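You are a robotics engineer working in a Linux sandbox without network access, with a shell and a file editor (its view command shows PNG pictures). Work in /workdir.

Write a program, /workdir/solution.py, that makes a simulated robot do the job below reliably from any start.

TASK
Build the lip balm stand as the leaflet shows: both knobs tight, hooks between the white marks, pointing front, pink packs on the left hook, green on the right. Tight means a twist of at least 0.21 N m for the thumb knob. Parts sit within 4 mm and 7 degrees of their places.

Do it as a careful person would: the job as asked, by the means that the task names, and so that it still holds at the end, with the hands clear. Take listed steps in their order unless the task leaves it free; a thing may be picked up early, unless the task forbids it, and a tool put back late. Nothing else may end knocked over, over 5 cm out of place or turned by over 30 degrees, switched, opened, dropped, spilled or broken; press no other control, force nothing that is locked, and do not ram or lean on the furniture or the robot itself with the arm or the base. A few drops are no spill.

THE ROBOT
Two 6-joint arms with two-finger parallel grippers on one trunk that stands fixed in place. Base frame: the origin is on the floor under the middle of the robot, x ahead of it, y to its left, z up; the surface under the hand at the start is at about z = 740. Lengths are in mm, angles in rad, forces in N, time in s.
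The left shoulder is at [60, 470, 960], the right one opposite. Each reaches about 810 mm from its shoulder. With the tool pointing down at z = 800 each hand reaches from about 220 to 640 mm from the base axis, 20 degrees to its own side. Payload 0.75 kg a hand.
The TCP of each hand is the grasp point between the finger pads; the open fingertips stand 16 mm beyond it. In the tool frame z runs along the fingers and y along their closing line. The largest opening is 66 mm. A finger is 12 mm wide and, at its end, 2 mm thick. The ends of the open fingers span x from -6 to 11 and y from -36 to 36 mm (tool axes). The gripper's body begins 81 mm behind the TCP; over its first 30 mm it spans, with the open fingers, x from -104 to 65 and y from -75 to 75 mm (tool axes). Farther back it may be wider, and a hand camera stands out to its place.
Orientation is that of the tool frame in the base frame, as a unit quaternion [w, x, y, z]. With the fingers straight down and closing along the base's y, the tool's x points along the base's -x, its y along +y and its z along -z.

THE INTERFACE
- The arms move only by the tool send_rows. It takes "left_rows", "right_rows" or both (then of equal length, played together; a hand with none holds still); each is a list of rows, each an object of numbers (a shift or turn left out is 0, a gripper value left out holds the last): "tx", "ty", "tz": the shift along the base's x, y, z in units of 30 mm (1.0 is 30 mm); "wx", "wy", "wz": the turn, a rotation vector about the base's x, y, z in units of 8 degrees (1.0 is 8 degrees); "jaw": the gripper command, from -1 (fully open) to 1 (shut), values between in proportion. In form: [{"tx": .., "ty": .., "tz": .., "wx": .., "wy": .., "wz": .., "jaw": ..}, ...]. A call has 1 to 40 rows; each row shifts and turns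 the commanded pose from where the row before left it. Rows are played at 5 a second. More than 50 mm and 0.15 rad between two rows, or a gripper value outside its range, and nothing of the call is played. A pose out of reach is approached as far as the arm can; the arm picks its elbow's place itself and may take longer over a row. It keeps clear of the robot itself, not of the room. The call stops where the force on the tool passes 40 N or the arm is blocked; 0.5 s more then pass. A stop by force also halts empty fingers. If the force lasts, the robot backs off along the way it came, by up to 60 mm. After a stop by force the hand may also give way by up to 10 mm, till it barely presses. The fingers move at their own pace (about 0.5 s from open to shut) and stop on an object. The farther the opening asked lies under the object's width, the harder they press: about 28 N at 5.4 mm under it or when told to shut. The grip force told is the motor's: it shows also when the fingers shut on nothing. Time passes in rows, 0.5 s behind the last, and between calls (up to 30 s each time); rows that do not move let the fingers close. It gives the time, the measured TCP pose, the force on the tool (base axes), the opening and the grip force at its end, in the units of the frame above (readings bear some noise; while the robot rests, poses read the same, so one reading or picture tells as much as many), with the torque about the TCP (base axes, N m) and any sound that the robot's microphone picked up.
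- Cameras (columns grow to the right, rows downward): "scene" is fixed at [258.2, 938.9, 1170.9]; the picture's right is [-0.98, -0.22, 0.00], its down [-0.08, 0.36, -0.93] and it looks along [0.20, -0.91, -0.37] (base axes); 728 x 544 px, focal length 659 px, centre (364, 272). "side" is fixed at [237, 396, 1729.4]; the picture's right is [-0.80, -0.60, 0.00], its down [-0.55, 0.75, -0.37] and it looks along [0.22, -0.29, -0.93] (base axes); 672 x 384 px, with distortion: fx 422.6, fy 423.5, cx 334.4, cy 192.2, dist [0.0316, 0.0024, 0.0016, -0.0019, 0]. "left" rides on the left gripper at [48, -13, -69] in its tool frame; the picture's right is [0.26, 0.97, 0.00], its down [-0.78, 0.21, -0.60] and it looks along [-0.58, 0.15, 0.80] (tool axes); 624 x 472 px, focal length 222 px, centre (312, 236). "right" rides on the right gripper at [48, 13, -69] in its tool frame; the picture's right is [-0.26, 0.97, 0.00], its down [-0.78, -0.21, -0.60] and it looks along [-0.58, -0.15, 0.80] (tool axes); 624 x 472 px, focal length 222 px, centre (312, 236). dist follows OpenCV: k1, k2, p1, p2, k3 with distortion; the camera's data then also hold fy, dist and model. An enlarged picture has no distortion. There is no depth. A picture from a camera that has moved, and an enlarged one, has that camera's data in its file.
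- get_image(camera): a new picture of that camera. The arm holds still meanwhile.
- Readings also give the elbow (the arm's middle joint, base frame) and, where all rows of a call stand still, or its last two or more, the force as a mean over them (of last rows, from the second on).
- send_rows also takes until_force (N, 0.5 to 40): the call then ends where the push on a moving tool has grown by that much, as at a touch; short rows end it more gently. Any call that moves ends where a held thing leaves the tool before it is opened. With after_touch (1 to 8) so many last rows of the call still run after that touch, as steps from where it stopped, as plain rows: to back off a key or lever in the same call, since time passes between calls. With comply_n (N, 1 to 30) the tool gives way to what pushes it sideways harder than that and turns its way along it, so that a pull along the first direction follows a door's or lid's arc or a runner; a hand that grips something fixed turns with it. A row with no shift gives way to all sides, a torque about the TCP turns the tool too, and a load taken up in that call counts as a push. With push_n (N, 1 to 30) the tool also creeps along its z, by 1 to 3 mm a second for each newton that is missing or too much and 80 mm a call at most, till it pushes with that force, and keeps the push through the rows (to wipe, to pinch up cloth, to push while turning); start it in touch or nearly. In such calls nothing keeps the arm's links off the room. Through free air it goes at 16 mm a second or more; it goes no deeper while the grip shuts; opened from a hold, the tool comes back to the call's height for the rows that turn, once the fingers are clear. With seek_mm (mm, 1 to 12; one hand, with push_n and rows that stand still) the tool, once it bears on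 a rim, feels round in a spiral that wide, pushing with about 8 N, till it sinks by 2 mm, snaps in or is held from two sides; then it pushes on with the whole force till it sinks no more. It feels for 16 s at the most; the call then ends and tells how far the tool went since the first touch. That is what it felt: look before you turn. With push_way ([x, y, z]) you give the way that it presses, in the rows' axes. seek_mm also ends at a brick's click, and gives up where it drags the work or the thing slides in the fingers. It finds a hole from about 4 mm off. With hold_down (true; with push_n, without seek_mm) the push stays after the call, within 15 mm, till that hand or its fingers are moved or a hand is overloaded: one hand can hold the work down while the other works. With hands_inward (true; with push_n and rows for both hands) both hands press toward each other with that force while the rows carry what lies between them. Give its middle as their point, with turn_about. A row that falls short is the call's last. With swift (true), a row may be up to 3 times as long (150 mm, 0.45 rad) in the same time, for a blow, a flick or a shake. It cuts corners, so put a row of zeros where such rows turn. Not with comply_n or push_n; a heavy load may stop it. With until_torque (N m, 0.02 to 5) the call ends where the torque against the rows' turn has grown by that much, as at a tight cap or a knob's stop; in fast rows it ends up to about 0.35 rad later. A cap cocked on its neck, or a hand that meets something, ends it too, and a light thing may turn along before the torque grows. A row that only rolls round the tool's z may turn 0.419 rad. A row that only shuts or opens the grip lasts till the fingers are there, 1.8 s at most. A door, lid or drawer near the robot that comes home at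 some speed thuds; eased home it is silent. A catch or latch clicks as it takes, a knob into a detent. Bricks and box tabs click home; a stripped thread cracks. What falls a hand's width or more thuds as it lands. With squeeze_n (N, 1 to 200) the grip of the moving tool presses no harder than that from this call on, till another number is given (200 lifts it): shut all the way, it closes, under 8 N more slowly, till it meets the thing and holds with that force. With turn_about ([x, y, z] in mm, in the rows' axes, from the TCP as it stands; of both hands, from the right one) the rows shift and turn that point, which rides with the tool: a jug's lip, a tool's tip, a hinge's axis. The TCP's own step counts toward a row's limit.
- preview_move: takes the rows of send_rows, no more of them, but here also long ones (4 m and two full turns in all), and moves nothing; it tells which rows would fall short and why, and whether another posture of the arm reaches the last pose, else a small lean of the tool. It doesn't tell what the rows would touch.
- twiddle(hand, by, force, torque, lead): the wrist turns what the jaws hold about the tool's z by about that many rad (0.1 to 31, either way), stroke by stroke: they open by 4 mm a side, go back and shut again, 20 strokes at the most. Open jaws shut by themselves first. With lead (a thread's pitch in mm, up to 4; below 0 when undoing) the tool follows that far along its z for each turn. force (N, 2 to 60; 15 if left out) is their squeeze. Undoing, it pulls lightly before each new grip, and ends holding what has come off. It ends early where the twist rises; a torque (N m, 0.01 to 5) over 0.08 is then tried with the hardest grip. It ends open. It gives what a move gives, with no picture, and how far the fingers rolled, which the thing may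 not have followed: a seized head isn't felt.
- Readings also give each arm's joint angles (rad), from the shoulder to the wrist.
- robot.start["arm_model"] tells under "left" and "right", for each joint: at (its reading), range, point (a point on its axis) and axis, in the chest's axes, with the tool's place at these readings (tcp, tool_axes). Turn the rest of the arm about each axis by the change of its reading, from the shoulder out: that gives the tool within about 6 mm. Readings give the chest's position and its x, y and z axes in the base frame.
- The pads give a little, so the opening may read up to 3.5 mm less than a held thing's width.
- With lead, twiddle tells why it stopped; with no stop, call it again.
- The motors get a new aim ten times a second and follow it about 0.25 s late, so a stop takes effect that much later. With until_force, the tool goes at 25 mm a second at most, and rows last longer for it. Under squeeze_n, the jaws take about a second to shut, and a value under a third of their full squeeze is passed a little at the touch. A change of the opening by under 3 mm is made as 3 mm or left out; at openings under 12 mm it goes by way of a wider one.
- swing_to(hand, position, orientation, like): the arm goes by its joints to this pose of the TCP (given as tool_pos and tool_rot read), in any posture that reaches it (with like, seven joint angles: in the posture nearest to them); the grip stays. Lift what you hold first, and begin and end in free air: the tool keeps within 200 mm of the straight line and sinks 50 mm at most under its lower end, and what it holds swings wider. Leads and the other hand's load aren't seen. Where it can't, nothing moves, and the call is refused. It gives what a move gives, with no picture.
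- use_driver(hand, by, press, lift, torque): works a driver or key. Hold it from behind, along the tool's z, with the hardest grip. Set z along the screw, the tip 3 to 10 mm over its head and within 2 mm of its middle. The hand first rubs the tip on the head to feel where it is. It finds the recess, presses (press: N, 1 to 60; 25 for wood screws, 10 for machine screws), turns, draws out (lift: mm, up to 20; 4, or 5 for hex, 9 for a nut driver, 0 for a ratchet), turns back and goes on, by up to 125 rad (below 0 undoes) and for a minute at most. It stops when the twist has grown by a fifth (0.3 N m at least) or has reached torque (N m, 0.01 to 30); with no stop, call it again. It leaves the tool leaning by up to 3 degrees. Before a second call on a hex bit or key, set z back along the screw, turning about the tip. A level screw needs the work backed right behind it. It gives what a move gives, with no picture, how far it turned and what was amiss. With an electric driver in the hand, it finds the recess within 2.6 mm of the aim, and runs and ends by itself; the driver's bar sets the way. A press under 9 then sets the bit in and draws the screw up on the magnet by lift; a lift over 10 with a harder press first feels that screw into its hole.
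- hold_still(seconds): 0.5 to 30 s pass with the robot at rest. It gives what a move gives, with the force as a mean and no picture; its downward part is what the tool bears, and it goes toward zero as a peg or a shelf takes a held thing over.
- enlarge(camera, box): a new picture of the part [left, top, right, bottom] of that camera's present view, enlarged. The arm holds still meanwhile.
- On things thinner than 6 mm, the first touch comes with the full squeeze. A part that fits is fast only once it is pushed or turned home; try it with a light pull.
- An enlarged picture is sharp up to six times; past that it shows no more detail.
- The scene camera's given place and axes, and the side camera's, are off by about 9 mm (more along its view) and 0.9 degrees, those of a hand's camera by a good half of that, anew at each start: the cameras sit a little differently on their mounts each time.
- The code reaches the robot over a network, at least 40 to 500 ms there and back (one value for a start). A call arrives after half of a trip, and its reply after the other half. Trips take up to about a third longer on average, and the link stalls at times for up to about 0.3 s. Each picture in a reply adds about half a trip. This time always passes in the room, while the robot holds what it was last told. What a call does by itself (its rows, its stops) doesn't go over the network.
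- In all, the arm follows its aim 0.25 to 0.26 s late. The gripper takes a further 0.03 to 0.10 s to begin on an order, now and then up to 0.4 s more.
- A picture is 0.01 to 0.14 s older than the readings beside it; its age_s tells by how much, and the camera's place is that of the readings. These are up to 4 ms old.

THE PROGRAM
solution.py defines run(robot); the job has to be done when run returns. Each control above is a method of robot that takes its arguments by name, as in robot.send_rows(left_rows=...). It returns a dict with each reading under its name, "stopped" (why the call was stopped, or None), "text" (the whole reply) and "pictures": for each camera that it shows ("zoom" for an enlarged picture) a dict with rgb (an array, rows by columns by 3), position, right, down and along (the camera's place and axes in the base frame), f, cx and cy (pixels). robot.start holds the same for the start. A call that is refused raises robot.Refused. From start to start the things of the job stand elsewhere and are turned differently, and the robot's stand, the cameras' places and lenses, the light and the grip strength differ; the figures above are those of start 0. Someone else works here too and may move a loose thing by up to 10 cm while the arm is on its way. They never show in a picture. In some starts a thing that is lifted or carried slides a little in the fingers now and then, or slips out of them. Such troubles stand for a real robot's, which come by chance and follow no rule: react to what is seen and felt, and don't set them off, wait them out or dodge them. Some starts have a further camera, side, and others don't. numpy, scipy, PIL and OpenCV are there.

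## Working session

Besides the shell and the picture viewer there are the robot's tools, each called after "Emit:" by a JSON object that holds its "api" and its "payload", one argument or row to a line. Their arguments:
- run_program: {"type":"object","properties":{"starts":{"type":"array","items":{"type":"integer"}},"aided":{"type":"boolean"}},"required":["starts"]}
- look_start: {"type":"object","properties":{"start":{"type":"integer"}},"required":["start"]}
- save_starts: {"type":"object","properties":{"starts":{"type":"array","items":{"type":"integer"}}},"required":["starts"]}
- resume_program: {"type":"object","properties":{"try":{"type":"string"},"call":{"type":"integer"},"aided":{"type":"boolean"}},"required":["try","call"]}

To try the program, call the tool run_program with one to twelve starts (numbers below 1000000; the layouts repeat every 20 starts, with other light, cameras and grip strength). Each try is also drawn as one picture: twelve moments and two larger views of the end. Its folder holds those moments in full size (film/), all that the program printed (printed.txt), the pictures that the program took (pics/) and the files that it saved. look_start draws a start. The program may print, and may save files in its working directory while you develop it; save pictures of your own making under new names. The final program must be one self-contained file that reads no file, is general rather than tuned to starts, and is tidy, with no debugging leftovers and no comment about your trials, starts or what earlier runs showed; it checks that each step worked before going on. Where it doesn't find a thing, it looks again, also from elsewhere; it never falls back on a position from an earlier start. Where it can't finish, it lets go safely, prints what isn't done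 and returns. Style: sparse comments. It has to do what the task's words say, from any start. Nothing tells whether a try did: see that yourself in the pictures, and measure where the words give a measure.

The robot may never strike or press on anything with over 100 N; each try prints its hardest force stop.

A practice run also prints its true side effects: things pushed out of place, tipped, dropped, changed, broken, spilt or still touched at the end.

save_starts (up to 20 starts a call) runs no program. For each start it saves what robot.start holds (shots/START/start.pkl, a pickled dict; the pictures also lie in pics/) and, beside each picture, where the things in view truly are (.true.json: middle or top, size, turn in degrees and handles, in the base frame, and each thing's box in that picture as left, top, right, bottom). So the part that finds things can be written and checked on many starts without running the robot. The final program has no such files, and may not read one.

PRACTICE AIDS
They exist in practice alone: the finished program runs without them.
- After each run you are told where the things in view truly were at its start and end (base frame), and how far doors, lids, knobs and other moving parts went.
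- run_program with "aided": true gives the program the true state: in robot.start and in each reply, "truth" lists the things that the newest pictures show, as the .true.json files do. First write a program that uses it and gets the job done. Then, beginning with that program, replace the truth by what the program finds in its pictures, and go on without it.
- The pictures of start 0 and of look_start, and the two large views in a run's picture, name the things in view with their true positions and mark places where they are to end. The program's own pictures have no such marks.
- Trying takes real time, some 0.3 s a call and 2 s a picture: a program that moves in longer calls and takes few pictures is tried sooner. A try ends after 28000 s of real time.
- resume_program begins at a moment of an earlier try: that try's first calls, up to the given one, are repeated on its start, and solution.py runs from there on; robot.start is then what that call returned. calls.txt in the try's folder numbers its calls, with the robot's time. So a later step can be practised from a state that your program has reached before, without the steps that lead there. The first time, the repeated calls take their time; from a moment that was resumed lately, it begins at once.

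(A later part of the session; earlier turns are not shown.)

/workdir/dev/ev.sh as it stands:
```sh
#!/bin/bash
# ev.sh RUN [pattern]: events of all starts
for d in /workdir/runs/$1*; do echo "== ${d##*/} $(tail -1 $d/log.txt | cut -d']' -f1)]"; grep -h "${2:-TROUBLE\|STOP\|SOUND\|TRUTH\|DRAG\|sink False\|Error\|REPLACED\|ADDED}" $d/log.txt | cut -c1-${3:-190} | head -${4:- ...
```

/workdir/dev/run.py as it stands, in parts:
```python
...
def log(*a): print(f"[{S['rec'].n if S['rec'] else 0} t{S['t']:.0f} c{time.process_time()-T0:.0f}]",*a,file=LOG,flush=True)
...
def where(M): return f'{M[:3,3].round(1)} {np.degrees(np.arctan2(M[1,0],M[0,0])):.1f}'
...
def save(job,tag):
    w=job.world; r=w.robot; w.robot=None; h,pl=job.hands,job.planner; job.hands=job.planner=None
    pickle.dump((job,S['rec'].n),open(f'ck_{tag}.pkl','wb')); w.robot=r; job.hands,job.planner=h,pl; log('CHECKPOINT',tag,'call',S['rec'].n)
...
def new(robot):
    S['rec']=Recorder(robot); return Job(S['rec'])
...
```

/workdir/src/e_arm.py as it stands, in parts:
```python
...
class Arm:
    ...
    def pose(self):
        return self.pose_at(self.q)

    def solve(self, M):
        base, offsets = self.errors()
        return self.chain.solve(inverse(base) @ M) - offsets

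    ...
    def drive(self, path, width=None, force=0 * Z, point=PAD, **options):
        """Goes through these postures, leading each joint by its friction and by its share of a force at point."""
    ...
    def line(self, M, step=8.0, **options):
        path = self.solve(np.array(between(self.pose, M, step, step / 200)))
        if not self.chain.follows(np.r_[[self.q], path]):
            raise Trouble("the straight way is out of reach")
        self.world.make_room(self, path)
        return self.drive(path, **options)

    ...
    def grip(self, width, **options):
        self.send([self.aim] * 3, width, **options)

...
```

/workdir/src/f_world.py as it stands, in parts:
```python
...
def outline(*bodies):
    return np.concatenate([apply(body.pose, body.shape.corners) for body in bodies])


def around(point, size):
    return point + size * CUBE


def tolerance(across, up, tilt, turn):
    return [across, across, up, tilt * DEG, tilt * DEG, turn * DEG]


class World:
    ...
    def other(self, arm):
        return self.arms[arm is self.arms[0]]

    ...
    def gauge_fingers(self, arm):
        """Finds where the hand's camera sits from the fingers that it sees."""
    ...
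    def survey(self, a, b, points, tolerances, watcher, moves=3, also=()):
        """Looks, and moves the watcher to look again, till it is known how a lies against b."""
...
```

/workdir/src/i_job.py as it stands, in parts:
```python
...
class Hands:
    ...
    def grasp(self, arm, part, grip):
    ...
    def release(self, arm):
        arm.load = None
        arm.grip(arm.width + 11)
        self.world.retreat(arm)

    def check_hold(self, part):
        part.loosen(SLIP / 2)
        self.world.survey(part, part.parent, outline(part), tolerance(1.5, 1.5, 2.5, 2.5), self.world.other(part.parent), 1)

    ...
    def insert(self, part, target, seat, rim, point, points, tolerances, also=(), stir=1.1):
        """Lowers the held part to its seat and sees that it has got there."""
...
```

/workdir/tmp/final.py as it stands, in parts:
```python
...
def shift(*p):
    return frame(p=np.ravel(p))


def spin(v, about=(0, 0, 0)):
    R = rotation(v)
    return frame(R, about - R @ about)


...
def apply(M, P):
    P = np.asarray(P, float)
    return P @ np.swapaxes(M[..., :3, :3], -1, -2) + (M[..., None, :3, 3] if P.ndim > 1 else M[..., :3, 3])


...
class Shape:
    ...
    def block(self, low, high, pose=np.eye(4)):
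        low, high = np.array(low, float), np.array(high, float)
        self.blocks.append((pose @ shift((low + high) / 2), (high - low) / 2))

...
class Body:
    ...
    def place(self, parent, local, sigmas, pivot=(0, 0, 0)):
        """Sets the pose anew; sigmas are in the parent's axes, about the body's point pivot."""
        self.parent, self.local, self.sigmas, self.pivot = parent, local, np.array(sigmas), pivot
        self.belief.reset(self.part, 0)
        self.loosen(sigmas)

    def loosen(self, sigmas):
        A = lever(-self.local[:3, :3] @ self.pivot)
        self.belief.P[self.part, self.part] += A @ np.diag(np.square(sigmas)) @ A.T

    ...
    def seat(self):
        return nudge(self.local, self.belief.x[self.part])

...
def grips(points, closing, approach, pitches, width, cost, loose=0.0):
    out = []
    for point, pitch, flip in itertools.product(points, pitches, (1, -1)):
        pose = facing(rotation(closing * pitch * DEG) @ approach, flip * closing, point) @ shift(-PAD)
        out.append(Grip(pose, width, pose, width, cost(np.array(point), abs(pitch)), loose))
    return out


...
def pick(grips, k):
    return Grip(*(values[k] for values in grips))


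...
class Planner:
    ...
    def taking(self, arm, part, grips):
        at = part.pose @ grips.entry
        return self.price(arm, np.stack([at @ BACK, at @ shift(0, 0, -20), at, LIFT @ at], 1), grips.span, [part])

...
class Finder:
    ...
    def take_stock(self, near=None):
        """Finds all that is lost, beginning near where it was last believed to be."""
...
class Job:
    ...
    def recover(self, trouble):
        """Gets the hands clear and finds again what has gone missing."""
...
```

```bash
cd /workdir; cat > solution.py <<'E'
import sys; sys.path.insert(0,'/workdir/dev')
from run import *
@guarded
def run(robot):
    S['snaps']=False
    job=new(robot); w=job.world; P=job.planner; H=job.hands
    for a in w.arms: w.gauge_fingers(a)
    job.finder.take_stock(); save(job,'s')
    g=P.grips['hook']
    for hook,depth in zip(w.all('hook'),(24,68)):
        sel=(np.abs(apply(g.pose,PAD)[:,1]+depth)<3)
        c=np.array([np.where(sel,P.taking(a,hook,g)+g.cost,np.inf) for a in w.arms]); h,k=np.unravel_index(c.argmin(),c.shape)
        if not np.isfinite(c.min()): continue
        arm=w.arms[h]; grip=pick(g,k); block=hook.parent; seat=hook.seat
        H.grasp(arm,hook,grip); start=arm.pose; R=block.pose[:3,:3]; p=hook.pose[:3,3]-8*Z; out=[]
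        log('EXP',depth,arm.hand,grip.pose[:3,2].round(1),grip.pose[:3,1].round(1),'q',arm.q.round(1))
        for a,b in [(0,0),(2,0),(-2,0),(4,0),(-4,0),(0,2.5),(0,-2.5),(0,0)]:
            M=spin(R@np.array([a,0,b])*DEG,p)@start
            arm.drive(arm.solve(np.array([M,M]))); z0=hook.pose[2,3]
            arm.drive(arm.solve(np.array([shift(0,0,z)@M for z in (3,6,9,12)]))); out.append(f'{a},{b}:{hook.pose[2,3]-z0:.1f}({z0-p[2]-8:.0f})')
            arm.drive(arm.solve(np.array([shift(0,0,z)@start for z in (8,4,0,-1)])))
        log('EXP',' '.join(out))
        hook.place(block,seat,ON_RAIL); H.release(arm); block.loosen(5*LYING); w.survey(block,arm,outline(block),tolerance(2,2,2,1),w.other(arm),1)
E
```

```text
(no output)
```

Emit:
{"api": "run_program", "payload": {
  "starts": [21,28,24,37,36,38],
  "aided": true
}}

```text
start 21: the program ran to its end; ended at 221 s after 162 calls; force stops 0; side effects: none; picture: runs/035_start21/film.png
truly, at the start (base frame, mm): stand foot middle [521.0, 158.0, 764.0], turned 9.0 degrees; square post middle [517.0, 312.0, 748.0], turned -86.0 degrees; square post middle [512.0, 410.0, 748.0], turned -80.0 degrees; cross bar middle [357.0, 138.0, 750.0], turned -89.0 degrees; display hook middle [528.0, -58.0, 787.0], turned -71.0 degrees; lip balm pack middle [340.0, -123.0, 801.0], turned -71.0 degrees; lip balm pack middle [429.0, -181.0, 801.0], turned -71.0 degrees; display hook middle [556.0, -137.0, 787.0], turned -71.0 degrees; lip balm pack middle [368.0, -203.0, 801.0], turned -71.0 degrees; lip balm pack middle [402.0, -102.0, 801.0], turned -71.0 degrees; thumb knob middle [332.0, 334.0, 750.0], turned 84.0 degrees; thumb knob middle [323.0, 393.0, 750.0], turned 113.0 degrees;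 parts block middle [469.0, -123.0, 768.0], turned -71.0 degrees; lotion pump middle [398.0, 484.0, 815.0], turned 0.0 degrees; lotion pump middle [473.0, 484.0, 815.0], turned 0.0 degrees; lotion pump middle [548.0, 484.0, 815.0], turned 0.0 degrees
truly, at the end (base frame, mm): stand foot middle [521.0, 158.0, 764.0], turned 9.0 degrees; square post middle [517.0, 312.0, 748.0], turned -86.0 degrees; square post middle [512.0, 410.0, 748.0], turned -80.0 degrees; cross bar middle [357.0, 138.0, 750.0], turned -89.0 degrees; display hook middle [529.0, -59.0, 787.0], turned -72.0 degrees; lip balm pack middle [342.0, -119.0, 801.0], turned -72.0 degrees; lip balm pack middle [429.0, -179.0, 801.0], turned -72.0 degrees; display hook middle [555.0, -141.0, 787.0], turned -72.0 degrees; lip balm pack middle [367.0, -199.0, 801.0], turned -72.0 degrees; lip balm pack middle [404.0, -99.0, 801.0], turned -72.0 degrees; thumb knob middle [332.0, 334.0, 750.0], turned 84.0 degrees; thumb knob middle [323.0, 393.0, 750.0], turned 113.0 degrees; parts block middle [469.0, -123.0, 768.0], turned -72.0 degrees; lotion pump middle [473.0, 484.0, 815.0], turned 0.0 degrees; lotion pump middle [398.0, 484.0, 815.0], turned 0.0 degrees; lotion pump middle [548.0, 484.0, 815.0], turned 0.0 degrees

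start 28: the program ran to its end; ended at 289 s after 216 calls; force stops 0; side effects: none; picture: runs/035_start28/film.png
truly, at the start (base frame, mm): stand foot middle [514.0, 196.0, 764.0], turned 179.0 degrees; square post middle [506.0, 311.0, 748.0], turned -92.0 degrees; square post middle [516.0, 403.0, 748.0], turned -79.0 degrees; cross bar middle [323.0, 126.0, 750.0], turned -71.0 degrees; display hook middle [522.0, -37.0, 787.0], turned -87.0 degrees; lip balm pack middle [323.0, -47.0, 801.0], turned -87.0 degrees; lip balm pack middle [393.0, -128.0, 801.0], turned -87.0 degrees; display hook middle [526.0, -121.0, 787.0], turned -87.0 degrees; lip balm pack middle [328.0, -131.0, 801.0], turned -87.0 degrees; lip balm pack middle [388.0, -44.0, 801.0], turned -87.0 degrees; thumb knob middle [324.0, 324.0, 750.0], turned 59.0 degrees; thumb knob middle [320.0, 399.0, 750.0], turned 76.0 degrees; parts block middle [447.0, -83.0, 768.0], turned -87.0 degrees; lotion pump middle [398.0, 484.0, 815.0], turned 0.0 degrees; lotion pump middle [473.0, 484.0, 815.0], turned 0.0 degrees; lotion pump middle [548.0, 484.0, 815.0], turned 0.0 degrees
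truly, at the end (base frame, mm): stand foot middle [514.0, 196.0, 764.0], turned 179.0 degrees; square post middle [506.0, 311.0, 748.0], turned -92.0 degrees; square post middle [516.0, 403.0, 748.0], turned -79.0 degrees; cross bar middle [323.0, 126.0, 750.0], turned -71.0 degrees; display hook middle [521.0, -31.0, 787.0], turned -87.0 degrees; lip balm pack middle [325.0, -47.0, 801.0], turned -87.0 degrees; lip balm pack middle [394.0, -127.0, 801.0], turned -87.0 degrees; display hook middle [526.0, -128.0, 787.0], turned -87.0 degrees; lip balm pack middle [329.0, -130.0, 801.0], turned -87.0 degrees; lip balm pack middle [390.0, -43.0, 801.0], turned -87.0 degrees; thumb knob middle [324.0, 324.0, 750.0], turned 59.0 degrees; thumb knob middle [320.0, 399.0, 750.0], turned 76.0 degrees; parts block middle [447.0, -83.0, 768.0], turned -87.0 degrees; lotion pump middle [398.0, 484.0, 815.0], turned 0.0 degrees; lotion pump middle [473.0, 484.0, 815.0], turned 0.0 degrees; lotion pump middle [548.0, 484.0, 815.0], turned 0.0 degrees

start 24: the program ran to its end; ended at 183 s after 142 calls; force stops 0; side effects: none; picture: runs/035_start24/film.png
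truly, at the start (base frame, mm): stand foot middle [510.0, 170.0, 764.0], turned 95.0 degrees; square post middle [520.0, 315.0, 748.0], turned -90.0 degrees; square post middle [491.0, 412.0, 748.0], turned -88.0 degrees; cross bar middle [323.0, 33.0, 750.0], turned -100.0 degrees; display hook middle [634.0, -105.0, 787.0], turned -112.0 degrees; lip balm pack middle [449.0, -32.0, 801.0], turned -112.0 degrees; lip balm pack middle [478.0, -134.0, 801.0], turned -112.0 degrees; display hook middle [603.0, -183.0, 787.0], turned -112.0 degrees; lip balm pack middle [418.0, -110.0, 801.0], turned -112.0 degrees; lip balm pack middle [510.0, -56.0, 801.0], turned -112.0 degrees; thumb knob middle [315.0, 268.0, 750.0], turned 70.0 degrees; thumb knob middle [325.0, 346.0, 750.0], turned 85.0 degrees; parts block middle [547.0, -116.0, 768.0], turned -112.0 degrees; lotion pump middle [398.0, 484.0, 815.0], turned 0.0 degrees; lotion pump middle [473.0, 484.0, 815.0], turned 0.0 degrees; lotion pump middle [548.0, 484.0, 815.0], turned 0.0 degrees
truly, at the end (base frame, mm): stand foot middle [510.0, 170.0, 764.0], turned 95.0 degrees; square post middle [520.0, 315.0, 748.0], turned -90.0 degrees; square post middle [491.0, 412.0, 748.0], turned -88.0 degrees; cross bar middle [323.0, 33.0, 750.0], turned -100.0 degrees; display hook middle [633.0, -109.0, 787.0], turned -111.0 degrees; lip balm pack middle [446.0, -48.0, 801.0], turned -111.0 degrees; lip balm pack middle [477.0, -149.0, 801.0], turned -111.0 degrees; display hook middle [602.0, -191.0, 787.0], turned -111.0 degrees; lip balm pack middle [416.0, -126.0, 801.0], turned -111.0 degrees; lip balm pack middle [506.0, -70.0, 801.0], turned -111.0 degrees; thumb knob middle [315.0, 268.0, 750.0],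 turned 70.0 degrees; thumb knob middle [325.0, 346.0, 750.0], turned 85.0 degrees; parts block middle [543.0, -129.0, 768.0], turned -111.0 degrees; lotion pump middle [473.0, 484.0, 815.0], turned 0.0 degrees; lotion pump middle [548.0, 484.0, 815.0], turned 0.0 degrees; lotion pump middle [398.0, 484.0, 815.0], turned 0.0 degrees

start 37: the program ran to its end; ended at 180 s after 144 calls; force stops 0; side effects: none; picture: runs/035_start37/film.png
truly, at the start (base frame, mm): stand foot middle [490.0, 131.0, 764.0], turned 163.0 degrees; square post middle [506.0, 275.0, 748.0], turned -88.0 degrees; square post middle [538.0, 350.0, 748.0], turned -95.0 degrees; cross bar middle [299.0, 72.0, 750.0], turned 92.0 degrees; display hook middle [557.0, -60.0, 787.0], turned -73.0 degrees; lip balm pack middle [367.0, -118.0, 801.0], turned -73.0 degrees; lip balm pack middle [454.0, -179.0, 801.0], turned -73.0 degrees; display hook middle [582.0, -140.0, 787.0], turned -73.0 degrees; lip balm pack middle [392.0, -198.0, 801.0], turned -73.0 degrees; lip balm pack middle [429.0, -99.0, 801.0], turned -73.0 degrees; thumb knob middle [305.0, 237.0, 750.0], turned -115.0 degrees; thumb knob middle [379.0, 331.0, 750.0], turned 67.0 degrees; parts block middle [496.0, -122.0, 768.0], turned -73.0 degrees; lotion pump middle [398.0, 434.0, 815.0], turned 0.0 degrees; lotion pump middle [473.0, 434.0, 815.0], turned 0.0 degrees; pump rack middle [473.0, 440.0, 785.0], turned -90.0 degrees
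truly, at the end (base frame, mm): stand foot middle [490.0, 131.0, 764.0], turned 163.0 degrees; square post middle [506.0, 275.0, 748.0], turned -88.0 degrees; square post middle [538.0, 350.0, 748.0], turned -95.0 degrees; cross bar middle [299.0, 72.0, 750.0], turned 92.0 degrees; display hook middle [558.0, -58.0, 787.0], turned -73.0 degrees; lip balm pack middle [371.0, -120.0, 801.0], turned -73.0 degrees; lip balm pack middle [457.0, -181.0, 801.0], turned -73.0 degrees; display hook middle [584.0, -145.0, 787.0], turned -73.0 degrees; lip balm pack middle [395.0, -200.0, 801.0], turned -73.0 degrees; lip balm pack middle [433.0, -101.0, 801.0], turned -73.0 degrees; thumb knob middle [305.0, 237.0, 750.0], turned -115.0 degrees; thumb knob middle [379.0, 331.0, 750.0], turned 67.0 degrees; parts block middle [498.0, -125.0, 768.0], turned -73.0 degrees; lotion pump middle [548.0, 434.0, 815.0], turned 0.0 degrees; lotion pump middle [473.0, 434.0, 815.0], turned 0.0 degrees; lotion pump middle [398.0, 434.0, 815.0], turned 0.0 degrees

start 36: the program ran to its end; ended at 242 s after 144 calls; force stops 0; side effects: none; picture: runs/035_start36/film.png
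truly, at the start (base frame, mm): stand foot middle [479.0, 141.0, 764.0], turned -174.0 degrees; square post middle [481.0, 269.0, 748.0], turned -96.0 degrees; square post middle [484.0, 316.0, 748.0], turned -88.0 degrees; cross bar middle [291.0, 116.0, 750.0], turned 94.0 degrees; display hook middle [593.0, -87.0, 787.0], turned -69.0 degrees; lip balm pack middle [408.0, -160.0, 801.0], turned -69.0 degrees; lip balm pack middle [499.0, -214.0, 801.0], turned -69.0 degrees; display hook middle [624.0, -165.0, 787.0], turned -69.0 degrees; lip balm pack middle [439.0, -238.0, 801.0], turned -69.0 degrees; lip balm pack middle [469.0, -136.0, 801.0], turned -69.0 degrees; thumb knob middle [332.0, 272.0, 750.0], turned 80.0 degrees; thumb knob middle [364.0, 363.0, 750.0], turned 74.0 degrees; parts block middle [537.0, -154.0, 768.0], turned -69.0 degrees; lotion pump middle [348.0, 434.0, 815.0], turned 0.0 degrees; lotion pump middle [423.0, 434.0, 815.0], turned 0.0 degrees
truly, at the end (base frame, mm): stand foot middle [479.0, 141.0, 764.0], turned -174.0 degrees; square post middle [481.0, 269.0, 748.0], turned -96.0 degrees; square post middle [484.0, 316.0, 748.0], turned -88.0 degrees; cross bar middle [291.0, 116.0, 750.0], turned 94.0 degrees; display hook middle [592.0, -85.0, 787.0], turned -69.0 degrees; lip balm pack middle [409.0, -155.0, 801.0], turned -69.0 degrees; lip balm pack middle [499.0, -210.0, 801.0], turned -69.0 degrees; display hook middle [623.0, -165.0, 787.0], turned -69.0 degrees; lip balm pack middle [439.0, -233.0, 801.0], turned -69.0 degrees; lip balm pack middle [469.0, -132.0, 801.0], turned -69.0 degrees; thumb knob middle [332.0, 272.0, 750.0], turned 80.0 degrees; thumb knob middle [364.0, 363.0, 750.0], turned 74.0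 degrees; parts block middle [535.0, -151.0, 768.0], turned -69.0 degrees; lotion pump middle [423.0, 434.0, 815.0], turned 0.0 degrees; lotion pump middle [348.0, 434.0, 815.0], turned 0.0 degrees; lotion pump middle [498.0, 434.0, 815.0], turned 0.0 degrees

start 38: the program ran to its end; ended at 220 s after 162 calls; force stops 0; side effects: none; picture: runs/035_start38/film.png
truly, at the start (base frame, mm): stand foot middle [549.0, 153.0, 764.0], turned -85.0 degrees; square post middle [501.0, 322.0, 748.0], turned -95.0 degrees; square post middle [518.0, 401.0, 748.0], turned -96.0 degrees; cross bar middle [383.0, 121.0, 750.0], turned 100.0 degrees; display hook middle [614.0, -56.0, 787.0], turned -95.0 degrees; lip balm pack middle [416.0, -39.0, 801.0], turned -95.0 degrees; lip balm pack middle [473.0, -128.0, 801.0], turned -95.0 degrees; display hook middle [607.0, -140.0, 787.0], turned -95.0 degrees; lip balm pack middle [408.0, -122.0, 801.0], turned -95.0 degrees; lip balm pack middle [481.0, -44.0, 801.0], turned -95.0 degrees; thumb knob middle [309.0, 301.0, 750.0], turned 117.0 degrees; thumb knob middle [305.0, 396.0, 750.0], turned 94.0 degrees; parts block middle [534.0, -91.0, 768.0], turned -95.0 degrees; lotion pump middle [398.0, 484.0, 815.0], turned 0.0 degrees; lotion pump middle [473.0, 484.0, 815.0], turned 0.0 degrees
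truly, at the end (base frame, mm): stand foot middle [549.0, 153.0, 764.0], turned -85.0 degrees; square post middle [501.0, 322.0, 748.0], turned -95.0 degrees; square post middle [518.0, 401.0, 748.0], turned -96.0 degrees; cross bar middle [383.0, 121.0, 750.0], turned 100.0 degrees; display hook middle [611.0, -55.0, 787.0], turned -92.0 degrees; lip balm pack middle [414.0, -58.0, 801.0], turned -92.0 degrees; lip balm pack middle [476.0, -143.0, 801.0], turned -92.0 degrees; display hook middle [608.0, -148.0, 787.0], turned -92.0 degrees; lip balm pack middle [411.0, -141.0, 801.0], turned -92.0 degrees; lip balm pack middle [479.0, -59.0, 801.0], turned -92.0 degrees; thumb knob middle [309.0, 301.0, 750.0], turned 117.0 degrees; thumb knob middle [305.0, 396.0, 750.0], turned 94.0 degrees; parts block middle [532.0, -103.0, 768.0], turned -92.0 degrees; lotion pump middle [398.0, 484.0, 815.0], turned 0.0 degrees; lotion pump middle [473.0, 484.0, 815.0], turned 0.0 degrees; lotion pump middle [548.0, 484.0, 815.0], turned 0.0 degrees
```

```bash
cd /workdir; dev/ev.sh 035 "EXP\|Error\|Trouble"
```

```text
== 035_start21 [162 t220 c38]
[94 t132 c37] EXP 24 right [ 0.   0.5 -0.9] [-1.  0.  0.] q [ 0.8  0.9  1.1 -0.5  0.6  0.7]
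[118 t165 c37] EXP 0,0:4.4(-0) 2,0:3.5(1) -2,0:-0.0(1) 4,0:3.0(1) -4,0:1.0(-0) 0,2.5:1.6(-0) 0,-2.5:0.5(0) 0,0:3.3(-0)
[135 t184 c37] EXP 68 right [ 0.  0. -1.] [-1.  0.  0.] q [ 0.6  0.9  0.9 -0.1  1.2  0.2]
[159 t217 c37] EXP 0,0:7.7(-0) 2,0:5.6(3) -2,0:7.5(1) 4,0:3.3(4) -4,0:8.4(-0) 0,2.5:2.7(-0) 0,-2.5:4.9(1) 0,0:2.2(-0)
== 035_start24 [142 t182 c34]
[78 t103 c32] EXP 24 right [-0.4  0.5 -0.7] [-0.9 -0.   0.5] q [ 0.6  1.   1.  -0.4  0.5  1.4]
[102 t133 c33] EXP 0,0:0.0(-0) 2,0:0.0(1) -2,0:1.9(0) 4,0:0.0(2) -4,0:-0.9(3) 0,2.5:-0.4(1) 0,-2.5:-2.4(3) 0,0:3.2(1)
[114 t149 c33] EXP 68 right [-0.3  0.  -1. ] [-1.   0.   0.3] q [0.4 0.9 1.  0.2 1.1 0.7]
[138 t179 c33] EXP 0,0:3.1(0) 2,0:2.5(2) -2,0:4.3(-1) 4,0:0.7(3) -4,0:3.4(-1) 0,2.5:4.8(-1) 0,-2.5:1.6(2) 0,0:2.7(0)
== 035_start28 [216 t289 c61]
[150 t205 c60] EXP 24 right [-0.2  0.3 -0.9] [-1.  -0.   0.3] q [0.7 1.  0.9 0.1 0.9 0.7]
[174 t237 c60] EXP 0,0:6.2(-0) 2,0:4.4(0) -2,0:6.5(-0) 4,0:1.8(0) -4,0:7.1(-2) 0,2.5:4.4(-2) 0,-2.5:8.2(-0) 0,0:8.8(-1)
[189 t254 c61] EXP 68 right [ 0.  0. -1.] [-1.  0.  0.] q [0.6 0.9 1.  0.  1.3 0.6]
[213 t286 c61] EXP 0,0:10.3(0) 2,0:8.3(1) -2,0:8.2(1) 4,0:8.4(3) -4,0:10.6(-2) 0,2.5:3.9(-1) 0,-2.5:1.4(1) 0,0:12.6(-1)
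== 035_start36 [144 t241 c31]
[76 t133 c29] EXP 24 right [ 0.   0.5 -0.9] [-1.  0.  0.] q [ 0.7  1.   0.9 -0.3  0.7  0.4]
[100 t172 c30] EXP 0,0:5.0(-0) 2,0:3.7(0) -2,0:6.4(0) 4,0:3.7(1) -4,0:1.2(-0) 0,2.5:0.5(-1) 0,-2.5:0.3(-1) 0,0:5.6(-1)
[117 t197 c30] EXP 68 right [ 0.   0.3 -1. ] [-1.  0.  0.] q [ 0.5  0.9  1.  -0.1  0.9  0.2]
[141 t236 c30] EXP 0,0:8.1(-0) 2,0:6.4(1) -2,0:8.9(-2) 4,0:5.4(3) -4,0:8.7(-2) 0,2.5:2.0(-1) 0,-2.5:1.2(0) 0,0:7.2(-1)
== 035_start37 [144 t180 c32]
[79 t102 c31] EXP 24 right [-0.2  0.5 -0.8] [-1.   0.   0.3] q [0.7 0.9 1.1 0.  0.5 0.4]
[103 t131 c31] EXP 0,0:6.6(-0) 2,0:3.4(0) -2,0:0.2(1) 4,0:4.7(1) -4,0:-0.0(3) 0,2.5:2.1(-0) 0,-2.5:0.0(3) 0,0:8.3(0)
[117 t146 c31] EXP 68 right [ 0.   0.3 -1. ] [-1.  0.  0.] q [ 0.6  0.9  1.1 -0.1  0.9  0.4]
[141 t176 c31] EXP 0,0:9.0(0) 2,0:6.2(2) -2,0:10.8(-2) 4,0:3.0(6) -4,0:1.6(-2) 0,2.5:2.3(-1) 0,-2.5:1.0(0) 0,0:8.7(-1)
== 035_start38 [162 t220 c38]
[95 t132 c37] EXP 24 right [-0.4  0.5 -0.7] [-0.9 -0.   0.5] q [ 0.6  1.   0.9 -0.1  0.4  0.9]
[119 t165 c37] EXP 0,0:1.0(-0) 2,0:-0.3(2) -2,0:6.4(1) 4,0:-0.3(4) -4,0:9.5(0) 0,2.5:0.1(0) 0,-2.5:5.9(2) 0,0:6.3(1)
[135 t184 c37] EXP 68 right [-0.5  0.  -0.9] [-0.9  0.   0.5] q [0.4 1.  1.  0.5 1.  0.2]
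[159 t217 c38] EXP 0,0:5.8(-0) 2,0:1.1(5) -2,0:8.7(-1) 4,0:1.3(3) -4,0:9.3(-1) 0,2.5:1.2(-0) 0,-2.5:3.2(0) 0,0:9.0(-1)
```

```bash
cd /workdir
cat > solution.py <<'E'
import sys; sys.path.insert(0,'/workdir/dev')
from run import *
@guarded
def run(robot):
    S['snaps']=False
    job=new(robot); w=job.world; P=job.planner; H=job.hands
    for a in w.arms: w.gauge_fingers(a)
    job.finder.take_stock(); g=P.grips['hook']; rng=np.random.default_rng(1)
    for trial in range(16):
      try:
        hook=w.all('hook')[trial//4%2]; depth=24 if trial<12 else 68
        F,amp=[(6,0),(6,1.5),(0,1.5),(0,0)][trial%4]
        sel=(np.abs(apply(g.pose,PAD)[:,1]+depth)<3)
        c=np.array([np.where(sel,P.taking(a,hook,g)+rng.uniform(0,1.5,len(sel)),np.inf) for a in w.arms]); h,k=np.unravel_index(c.argmin(),c.shape)
        if not np.isfinite(c.min()): continue
        arm=w.arms[h]; grip=pick(g,k); block=hook.parent; seat=shift(np.sign(hook.seat[0,3])*42,120,56)
        H.grasp(arm,hook,grip); start=arm.pose; R=block.pose[:3,:3]; z0=hook.pose[2,3]; p=hook.pose[:3,3]-8*Z; out=[]
        for stage in range(12):
            rise=hook.pose[2,3]-z0; out.append(round(rise))
            if rise>21: break
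            if stage==5: F,amp=6,2
            t=np.arange(1,9)
            tools=[shift(0,0,rise+k)@spin(R@np.array([amp*np.sin(k*np.pi/4)-1,0,amp*np.sin(k*np.pi/2)])*DEG,p)@start for k in t]
            arm.drive(arm.solve(np.array(tools)),force=F*Z,point=hook.seat[:3,3])
        log('EXP',depth,arm.hand[0],['F  ','F+d','  d','   '][trial%4],out[1:])
        if rise>21:
            arm.line(shift(0,0,30)@start,4); block.loosen(4*LYING); H.check_hold(hook)
            H.insert(hook,block,shift(0,-.4,0)@seat,17,-17*Z,around(apply(block.pose@seat,8*Z),30),tolerance(.5,1,1.5,1),stir=1.5)
        hook.place(block,seat,ON_RAIL); H.release(arm); block.loosen(4*LYING); w.survey(block,arm,outline(block),tolerance(2,2,2,1),w.other(arm),1)
      except Trouble as t:
        log('EXP trouble',t); job.recover(t)
        if any(a.load for a in w.arms): return
E
```

```text
(no output)
```

Emit:
{"api": "run_program", "payload": {
  "starts": [21,24,37,38],
  "aided": true
}}

```text
start 21: the program ran to its end; ended at 711 s after 542 calls; force stops 0; side effects: wj hook1 is still touched; picture: runs/036_start21/film.png
truly, at the start (base frame, mm): stand foot middle [521.0, 158.0, 764.0], turned 9.0 degrees; square post middle [517.0, 312.0, 748.0], turned -86.0 degrees; square post middle [512.0, 410.0, 748.0], turned -80.0 degrees; cross bar middle [357.0, 138.0, 750.0], turned -89.0 degrees; display hook middle [528.0, -58.0, 787.0], turned -71.0 degrees; lip balm pack middle [340.0, -123.0, 801.0], turned -71.0 degrees; lip balm pack middle [429.0, -181.0, 801.0], turned -71.0 degrees; display hook middle [556.0, -137.0, 787.0], turned -71.0 degrees; lip balm pack middle [368.0, -203.0, 801.0], turned -71.0 degrees; lip balm pack middle [402.0, -102.0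, 801.0], turned -71.0 degrees; thumb knob middle [332.0, 334.0, 750.0], turned 84.0 degrees; thumb knob middle [323.0, 393.0, 750.0], turned 113.0 degrees; parts block middle [469.0, -123.0, 768.0], turned -71.0 degrees; lotion pump middle [398.0, 484.0, 815.0], turned 0.0 degrees; lotion pump middle [473.0, 484.0, 815.0], turned 0.0 degrees; lotion pump middle [548.0, 484.0, 815.0], turned 0.0 degrees
truly, at the end (base frame, mm): stand foot middle [521.0, 158.0, 764.0], turned 9.0 degrees; square post middle [517.0, 312.0, 748.0], turned -86.0 degrees; square post middle [512.0, 410.0, 748.0], turned -80.0 degrees; cross bar middle [357.0, 138.0, 750.0], turned -89.0 degrees; display hook middle [568.0, -27.0, 787.0], turned -61.0 degrees; lip balm pack middle [394.0, -119.0, 801.0], turned -61.0 degrees; lip balm pack middle [491.0, -162.0, 801.0], turned -61.0 degrees; display hook middle [609.0, -97.0, 829.0], turned -61.0 degrees; lip balm pack middle [434.0, -193.0, 801.0], turned -61.0 degrees; lip balm pack middle [451.0, -88.0, 801.0], turned -61.0 degrees; thumb knob middle [332.0, 334.0, 750.0], turned 84.0 degrees; thumb knob middle [323.0, 393.0, 750.0], turned 113.0 degrees; parts block middle [519.0, -99.0, 768.0], turned -61.0 degrees; lotion pump middle [398.0, 484.0, 815.0], turned 0.0 degrees; lotion pump middle [473.0, 484.0, 815.0], turned 0.0 degrees; stand leaflet middle [769.0, 231.0, 873.0], turned -89.0 degrees

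start 24: the program ran to its end; ended at 438 s after 373 calls; force stops 0; side effects: wj hook0 is still touched; picture: runs/036_start24/film.png
truly, at the start (base frame, mm): stand foot middle [510.0, 170.0, 764.0], turned 95.0 degrees; square post middle [520.0, 315.0, 748.0], turned -90.0 degrees; square post middle [491.0, 412.0, 748.0], turned -88.0 degrees; cross bar middle [323.0, 33.0, 750.0], turned -100.0 degrees; display hook middle [634.0, -105.0, 787.0], turned -112.0 degrees; lip balm pack middle [449.0, -32.0, 801.0], turned -112.0 degrees; lip balm pack middle [478.0, -134.0, 801.0], turned -112.0 degrees; display hook middle [603.0, -183.0, 787.0], turned -112.0 degrees; lip balm pack middle [418.0, -110.0, 801.0], turned -112.0 degrees; lip balm pack middle [510.0, -56.0, 801.0], turned -112.0 degrees; thumb knob middle [315.0, 268.0, 750.0], turned 70.0 degrees; thumb knob middle [325.0, 346.0, 750.0], turned 85.0 degrees; parts block middle [547.0, -116.0, 768.0], turned -112.0 degrees; lotion pump middle [398.0, 484.0, 815.0], turned 0.0 degrees; lotion pump middle [473.0, 484.0, 815.0], turned 0.0 degrees; lotion pump middle [548.0, 484.0, 815.0], turned 0.0 degrees
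truly, at the end (base frame, mm): stand foot middle [510.0, 170.0, 764.0], turned 95.0 degrees; square post middle [520.0, 315.0, 748.0], turned -90.0 degrees; square post middle [491.0, 412.0, 748.0], turned -88.0 degrees; cross bar middle [323.0, 33.0, 750.0], turned -100.0 degrees; display hook middle [650.0, -100.0, 798.0], turned -125.0 degrees; lip balm pack middle [465.0, -42.0, 801.0], turned -109.0 degrees; lip balm pack middle [499.0, -143.0, 801.0], turned -109.0 degrees; display hook middle [623.0, -187.0, 787.0], turned -109.0 degrees; lip balm pack middle [437.0, -122.0, 801.0], turned -109.0 degrees; lip balm pack middle [526.0, -64.0, 801.0], turned -109.0 degrees; thumb knob middle [315.0, 268.0, 750.0], turned 70.0 degrees; thumb knob middle [325.0, 346.0, 750.0], turned 85.0 degrees; parts block middle [564.0, -121.0, 768.0], turned -109.0 degrees; stand leaflet middle [761.0, 257.0, 873.0], turned -92.0 degrees; teal t-shirt middle [475.0, -479.0, 763.0], its own corners (two of the hem, then the upper outer ends) [[398.0, -528.0, 742.0], [484.0, -559.0, 755.0], [557.0, -543.0, 751.0], [407.0, -396.0, 741.0]], the middle of its top edge [586.0, -473.0, 754.0], 24% lying open

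start 37: the program ran to its end; ended at 398 s after 346 calls; force stops 0; side effects: wj hook0 is still touched; picture: runs/036_start37/film.png
truly, at the start (base frame, mm): stand foot middle [490.0, 131.0, 764.0], turned 163.0 degrees; square post middle [506.0, 275.0, 748.0], turned -88.0 degrees; square post middle [538.0, 350.0, 748.0], turned -95.0 degrees; cross bar middle [299.0, 72.0, 750.0], turned 92.0 degrees; display hook middle [557.0, -60.0, 787.0], turned -73.0 degrees; lip balm pack middle [367.0, -118.0, 801.0], turned -73.0 degrees; lip balm pack middle [454.0, -179.0, 801.0], turned -73.0 degrees; display hook middle [582.0, -140.0, 787.0], turned -73.0 degrees; lip balm pack middle [392.0, -198.0, 801.0], turned -73.0 degrees; lip balm pack middle [429.0, -99.0, 801.0], turned -73.0 degrees; thumb knob middle [305.0, 237.0, 750.0], turned -115.0 degrees; thumb knob middle [379.0, 331.0, 750.0], turned 67.0 degrees; parts block middle [496.0, -122.0, 768.0], turned -73.0 degrees; lotion pump middle [398.0, 434.0, 815.0], turned 0.0 degrees; lotion pump middle [473.0, 434.0, 815.0], turned 0.0 degrees; pump rack middle [473.0, 440.0, 785.0], turned -90.0 degrees
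truly, at the end (base frame, mm): stand foot middle [490.0, 131.0, 764.0], turned 163.0 degrees; square post middle [506.0, 275.0, 748.0], turned -88.0 degrees; square post middle [538.0, 350.0, 748.0], turned -95.0 degrees; cross bar middle [299.0, 72.0, 750.0], turned 92.0 degrees; display hook middle [598.0, -34.0, 798.0], turned -82.0 degrees; lip balm pack middle [414.0, -102.0, 801.0], turned -71.0 degrees; lip balm pack middle [502.0, -160.0, 801.0], turned -71.0 degrees; display hook middle [627.0, -117.0, 787.0], turned -71.0 degrees; lip balm pack middle [441.0, -181.0, 801.0], turned -71.0 degrees; lip balm pack middle [476.0, -81.0, 801.0], turned -71.0 degrees; thumb knob middle [305.0, 237.0, 750.0], turned -115.0 degrees; thumb knob middle [379.0, 331.0, 750.0], turned 67.0 degrees; parts block middle [541.0, -103.0, 768.0], turned -71.0 degrees; lotion pump middle [548.0, 434.0, 815.0], turned 0.0 degrees; lotion pump middle [473.0, 434.0, 815.0], turned 0.0 degrees; lotion pump middle [398.0, 434.0, 815.0], turned 0.0 degrees

start 38: the program ran to its end; ended at 180 s after 137 calls; force stops 0; side effects: wj hook0 is still touched; picture: runs/036_start38/film.png
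truly, at the start (base frame, mm): stand foot middle [549.0, 153.0, 764.0], turned -85.0 degrees; square post middle [501.0, 322.0, 748.0], turned -95.0 degrees; square post middle [518.0, 401.0, 748.0], turned -96.0 degrees; cross bar middle [383.0, 121.0, 750.0], turned 100.0 degrees; display hook middle [614.0, -56.0, 787.0], turned -95.0 degrees; lip balm pack middle [416.0, -39.0, 801.0], turned -95.0 degrees; lip balm pack middle [473.0, -128.0, 801.0], turned -95.0 degrees; display hook middle [607.0, -140.0, 787.0], turned -95.0 degrees; lip balm pack middle [408.0, -122.0, 801.0], turned -95.0 degrees; lip balm pack middle [481.0, -44.0, 801.0], turned -95.0 degrees; thumb knob middle [309.0, 301.0, 750.0], turned 117.0 degrees; thumb knob middle [305.0, 396.0, 750.0], turned 94.0 degrees; parts block middle [534.0, -91.0, 768.0], turned -95.0 degrees; lotion pump middle [398.0, 484.0, 815.0], turned 0.0 degrees; lotion pump middle [473.0, 484.0, 815.0], turned 0.0 degrees
truly, at the end (base frame, mm): stand foot middle [549.0, 153.0, 764.0], turned -85.0 degrees; square post middle [501.0, 322.0, 748.0], turned -95.0 degrees; square post middle [518.0, 401.0, 748.0], turned -96.0 degrees; cross bar middle [383.0, 121.0, 750.0], turned 100.0 degrees; display hook middle [629.0, -50.0, 810.0], turned -101.0 degrees; lip balm pack middle [434.0, -31.0, 801.0], turned -96.0 degrees; lip balm pack middle [490.0, -121.0, 801.0], turned -96.0 degrees; display hook middle [622.0, -134.0, 787.0], turned -96.0 degrees; lip balm pack middle [426.0, -114.0, 801.0], turned -96.0 degrees; lip balm pack middle [499.0, -37.0, 801.0], turned -96.0 degrees; thumb knob middle [309.0, 301.0, 750.0], turned 117.0 degrees; thumb knob middle [305.0, 396.0, 750.0], turned 94.0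 degrees; parts block middle [549.0, -84.0, 768.0], turned -96.0 degrees; stand leaflet middle [749.0, 239.0, 873.0], turned -90.0 degrees; lotion pump middle [548.0, 484.0, 815.0], turned 0.0 degrees; lotion pump middle [473.0, 484.0, 815.0], turned 0.0 degrees
```

```bash
cd /workdir; dev/ev.sh 036 "EXP\|Error\|Trouble" 100 20 | sed 's/^\[[^]]*\] EXP//'
```

```text
== 036_start21 [542 t709 c69]
 24 r F   [15, 32]
 24 r F+d [18, 36]
 24 r   d [5, 11, 17, 22]
 24 r     [4, 8, 12, 14, 16, 36]
 24 r F   [21, 42]
 24 r F+d [20, 41]
 24 r   d [4, 8, 13, 17, 21]
 24 r     [3, 4, 5, 6, 11, 30]
 24 l F   [9, 11, 15, 30]
 24 r F+d [23]
 24 r   d [3, 5, 8, 11, 14, 34]
 24 r     [10, 13, 20, 26]
 68 r F   [7, 23]
 68 r F+d [24]
 trouble the hook has shifted in the fingers
== 036_start24 [373 t438 c50]
 24 r F   [22]
 24 r F+d [21, 42]
 24 r   d [4, 8, 13, 17, 21]
 24 r     [4, 7, 9, 16, 19, 41]
 24 r F   [23]
 24 r F+d [21]
 24 r   d [6, 12, 19, 25]
 24 r     [0, 2, 8, 15, 22]
 24 r F   [25]
 24 r F+d [23]
 trouble the hook has shifted in the fingers
== 036_start37 [346 t398 c48]
 24 r F   [20, 40]
 24 r F+d [21]
 24 r   d [5, 9, 13, 18, 22]
 24 r     [5, 7, 11, 13, 20, 43]
 24 r F   [23]
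 24 r F+d [22]
 24 r   d [5, 10, 16, 21]
 24 r     [8, 13, 17, 23]
 24 r F   [22]
 24 r F+d [23]
 trouble the hook has shifted in the fingers
== 036_start38 [137 t180 c38]
 24 r F   [25]
 24 r F+d [23]
 trouble the hook has shifted in the fingers
```

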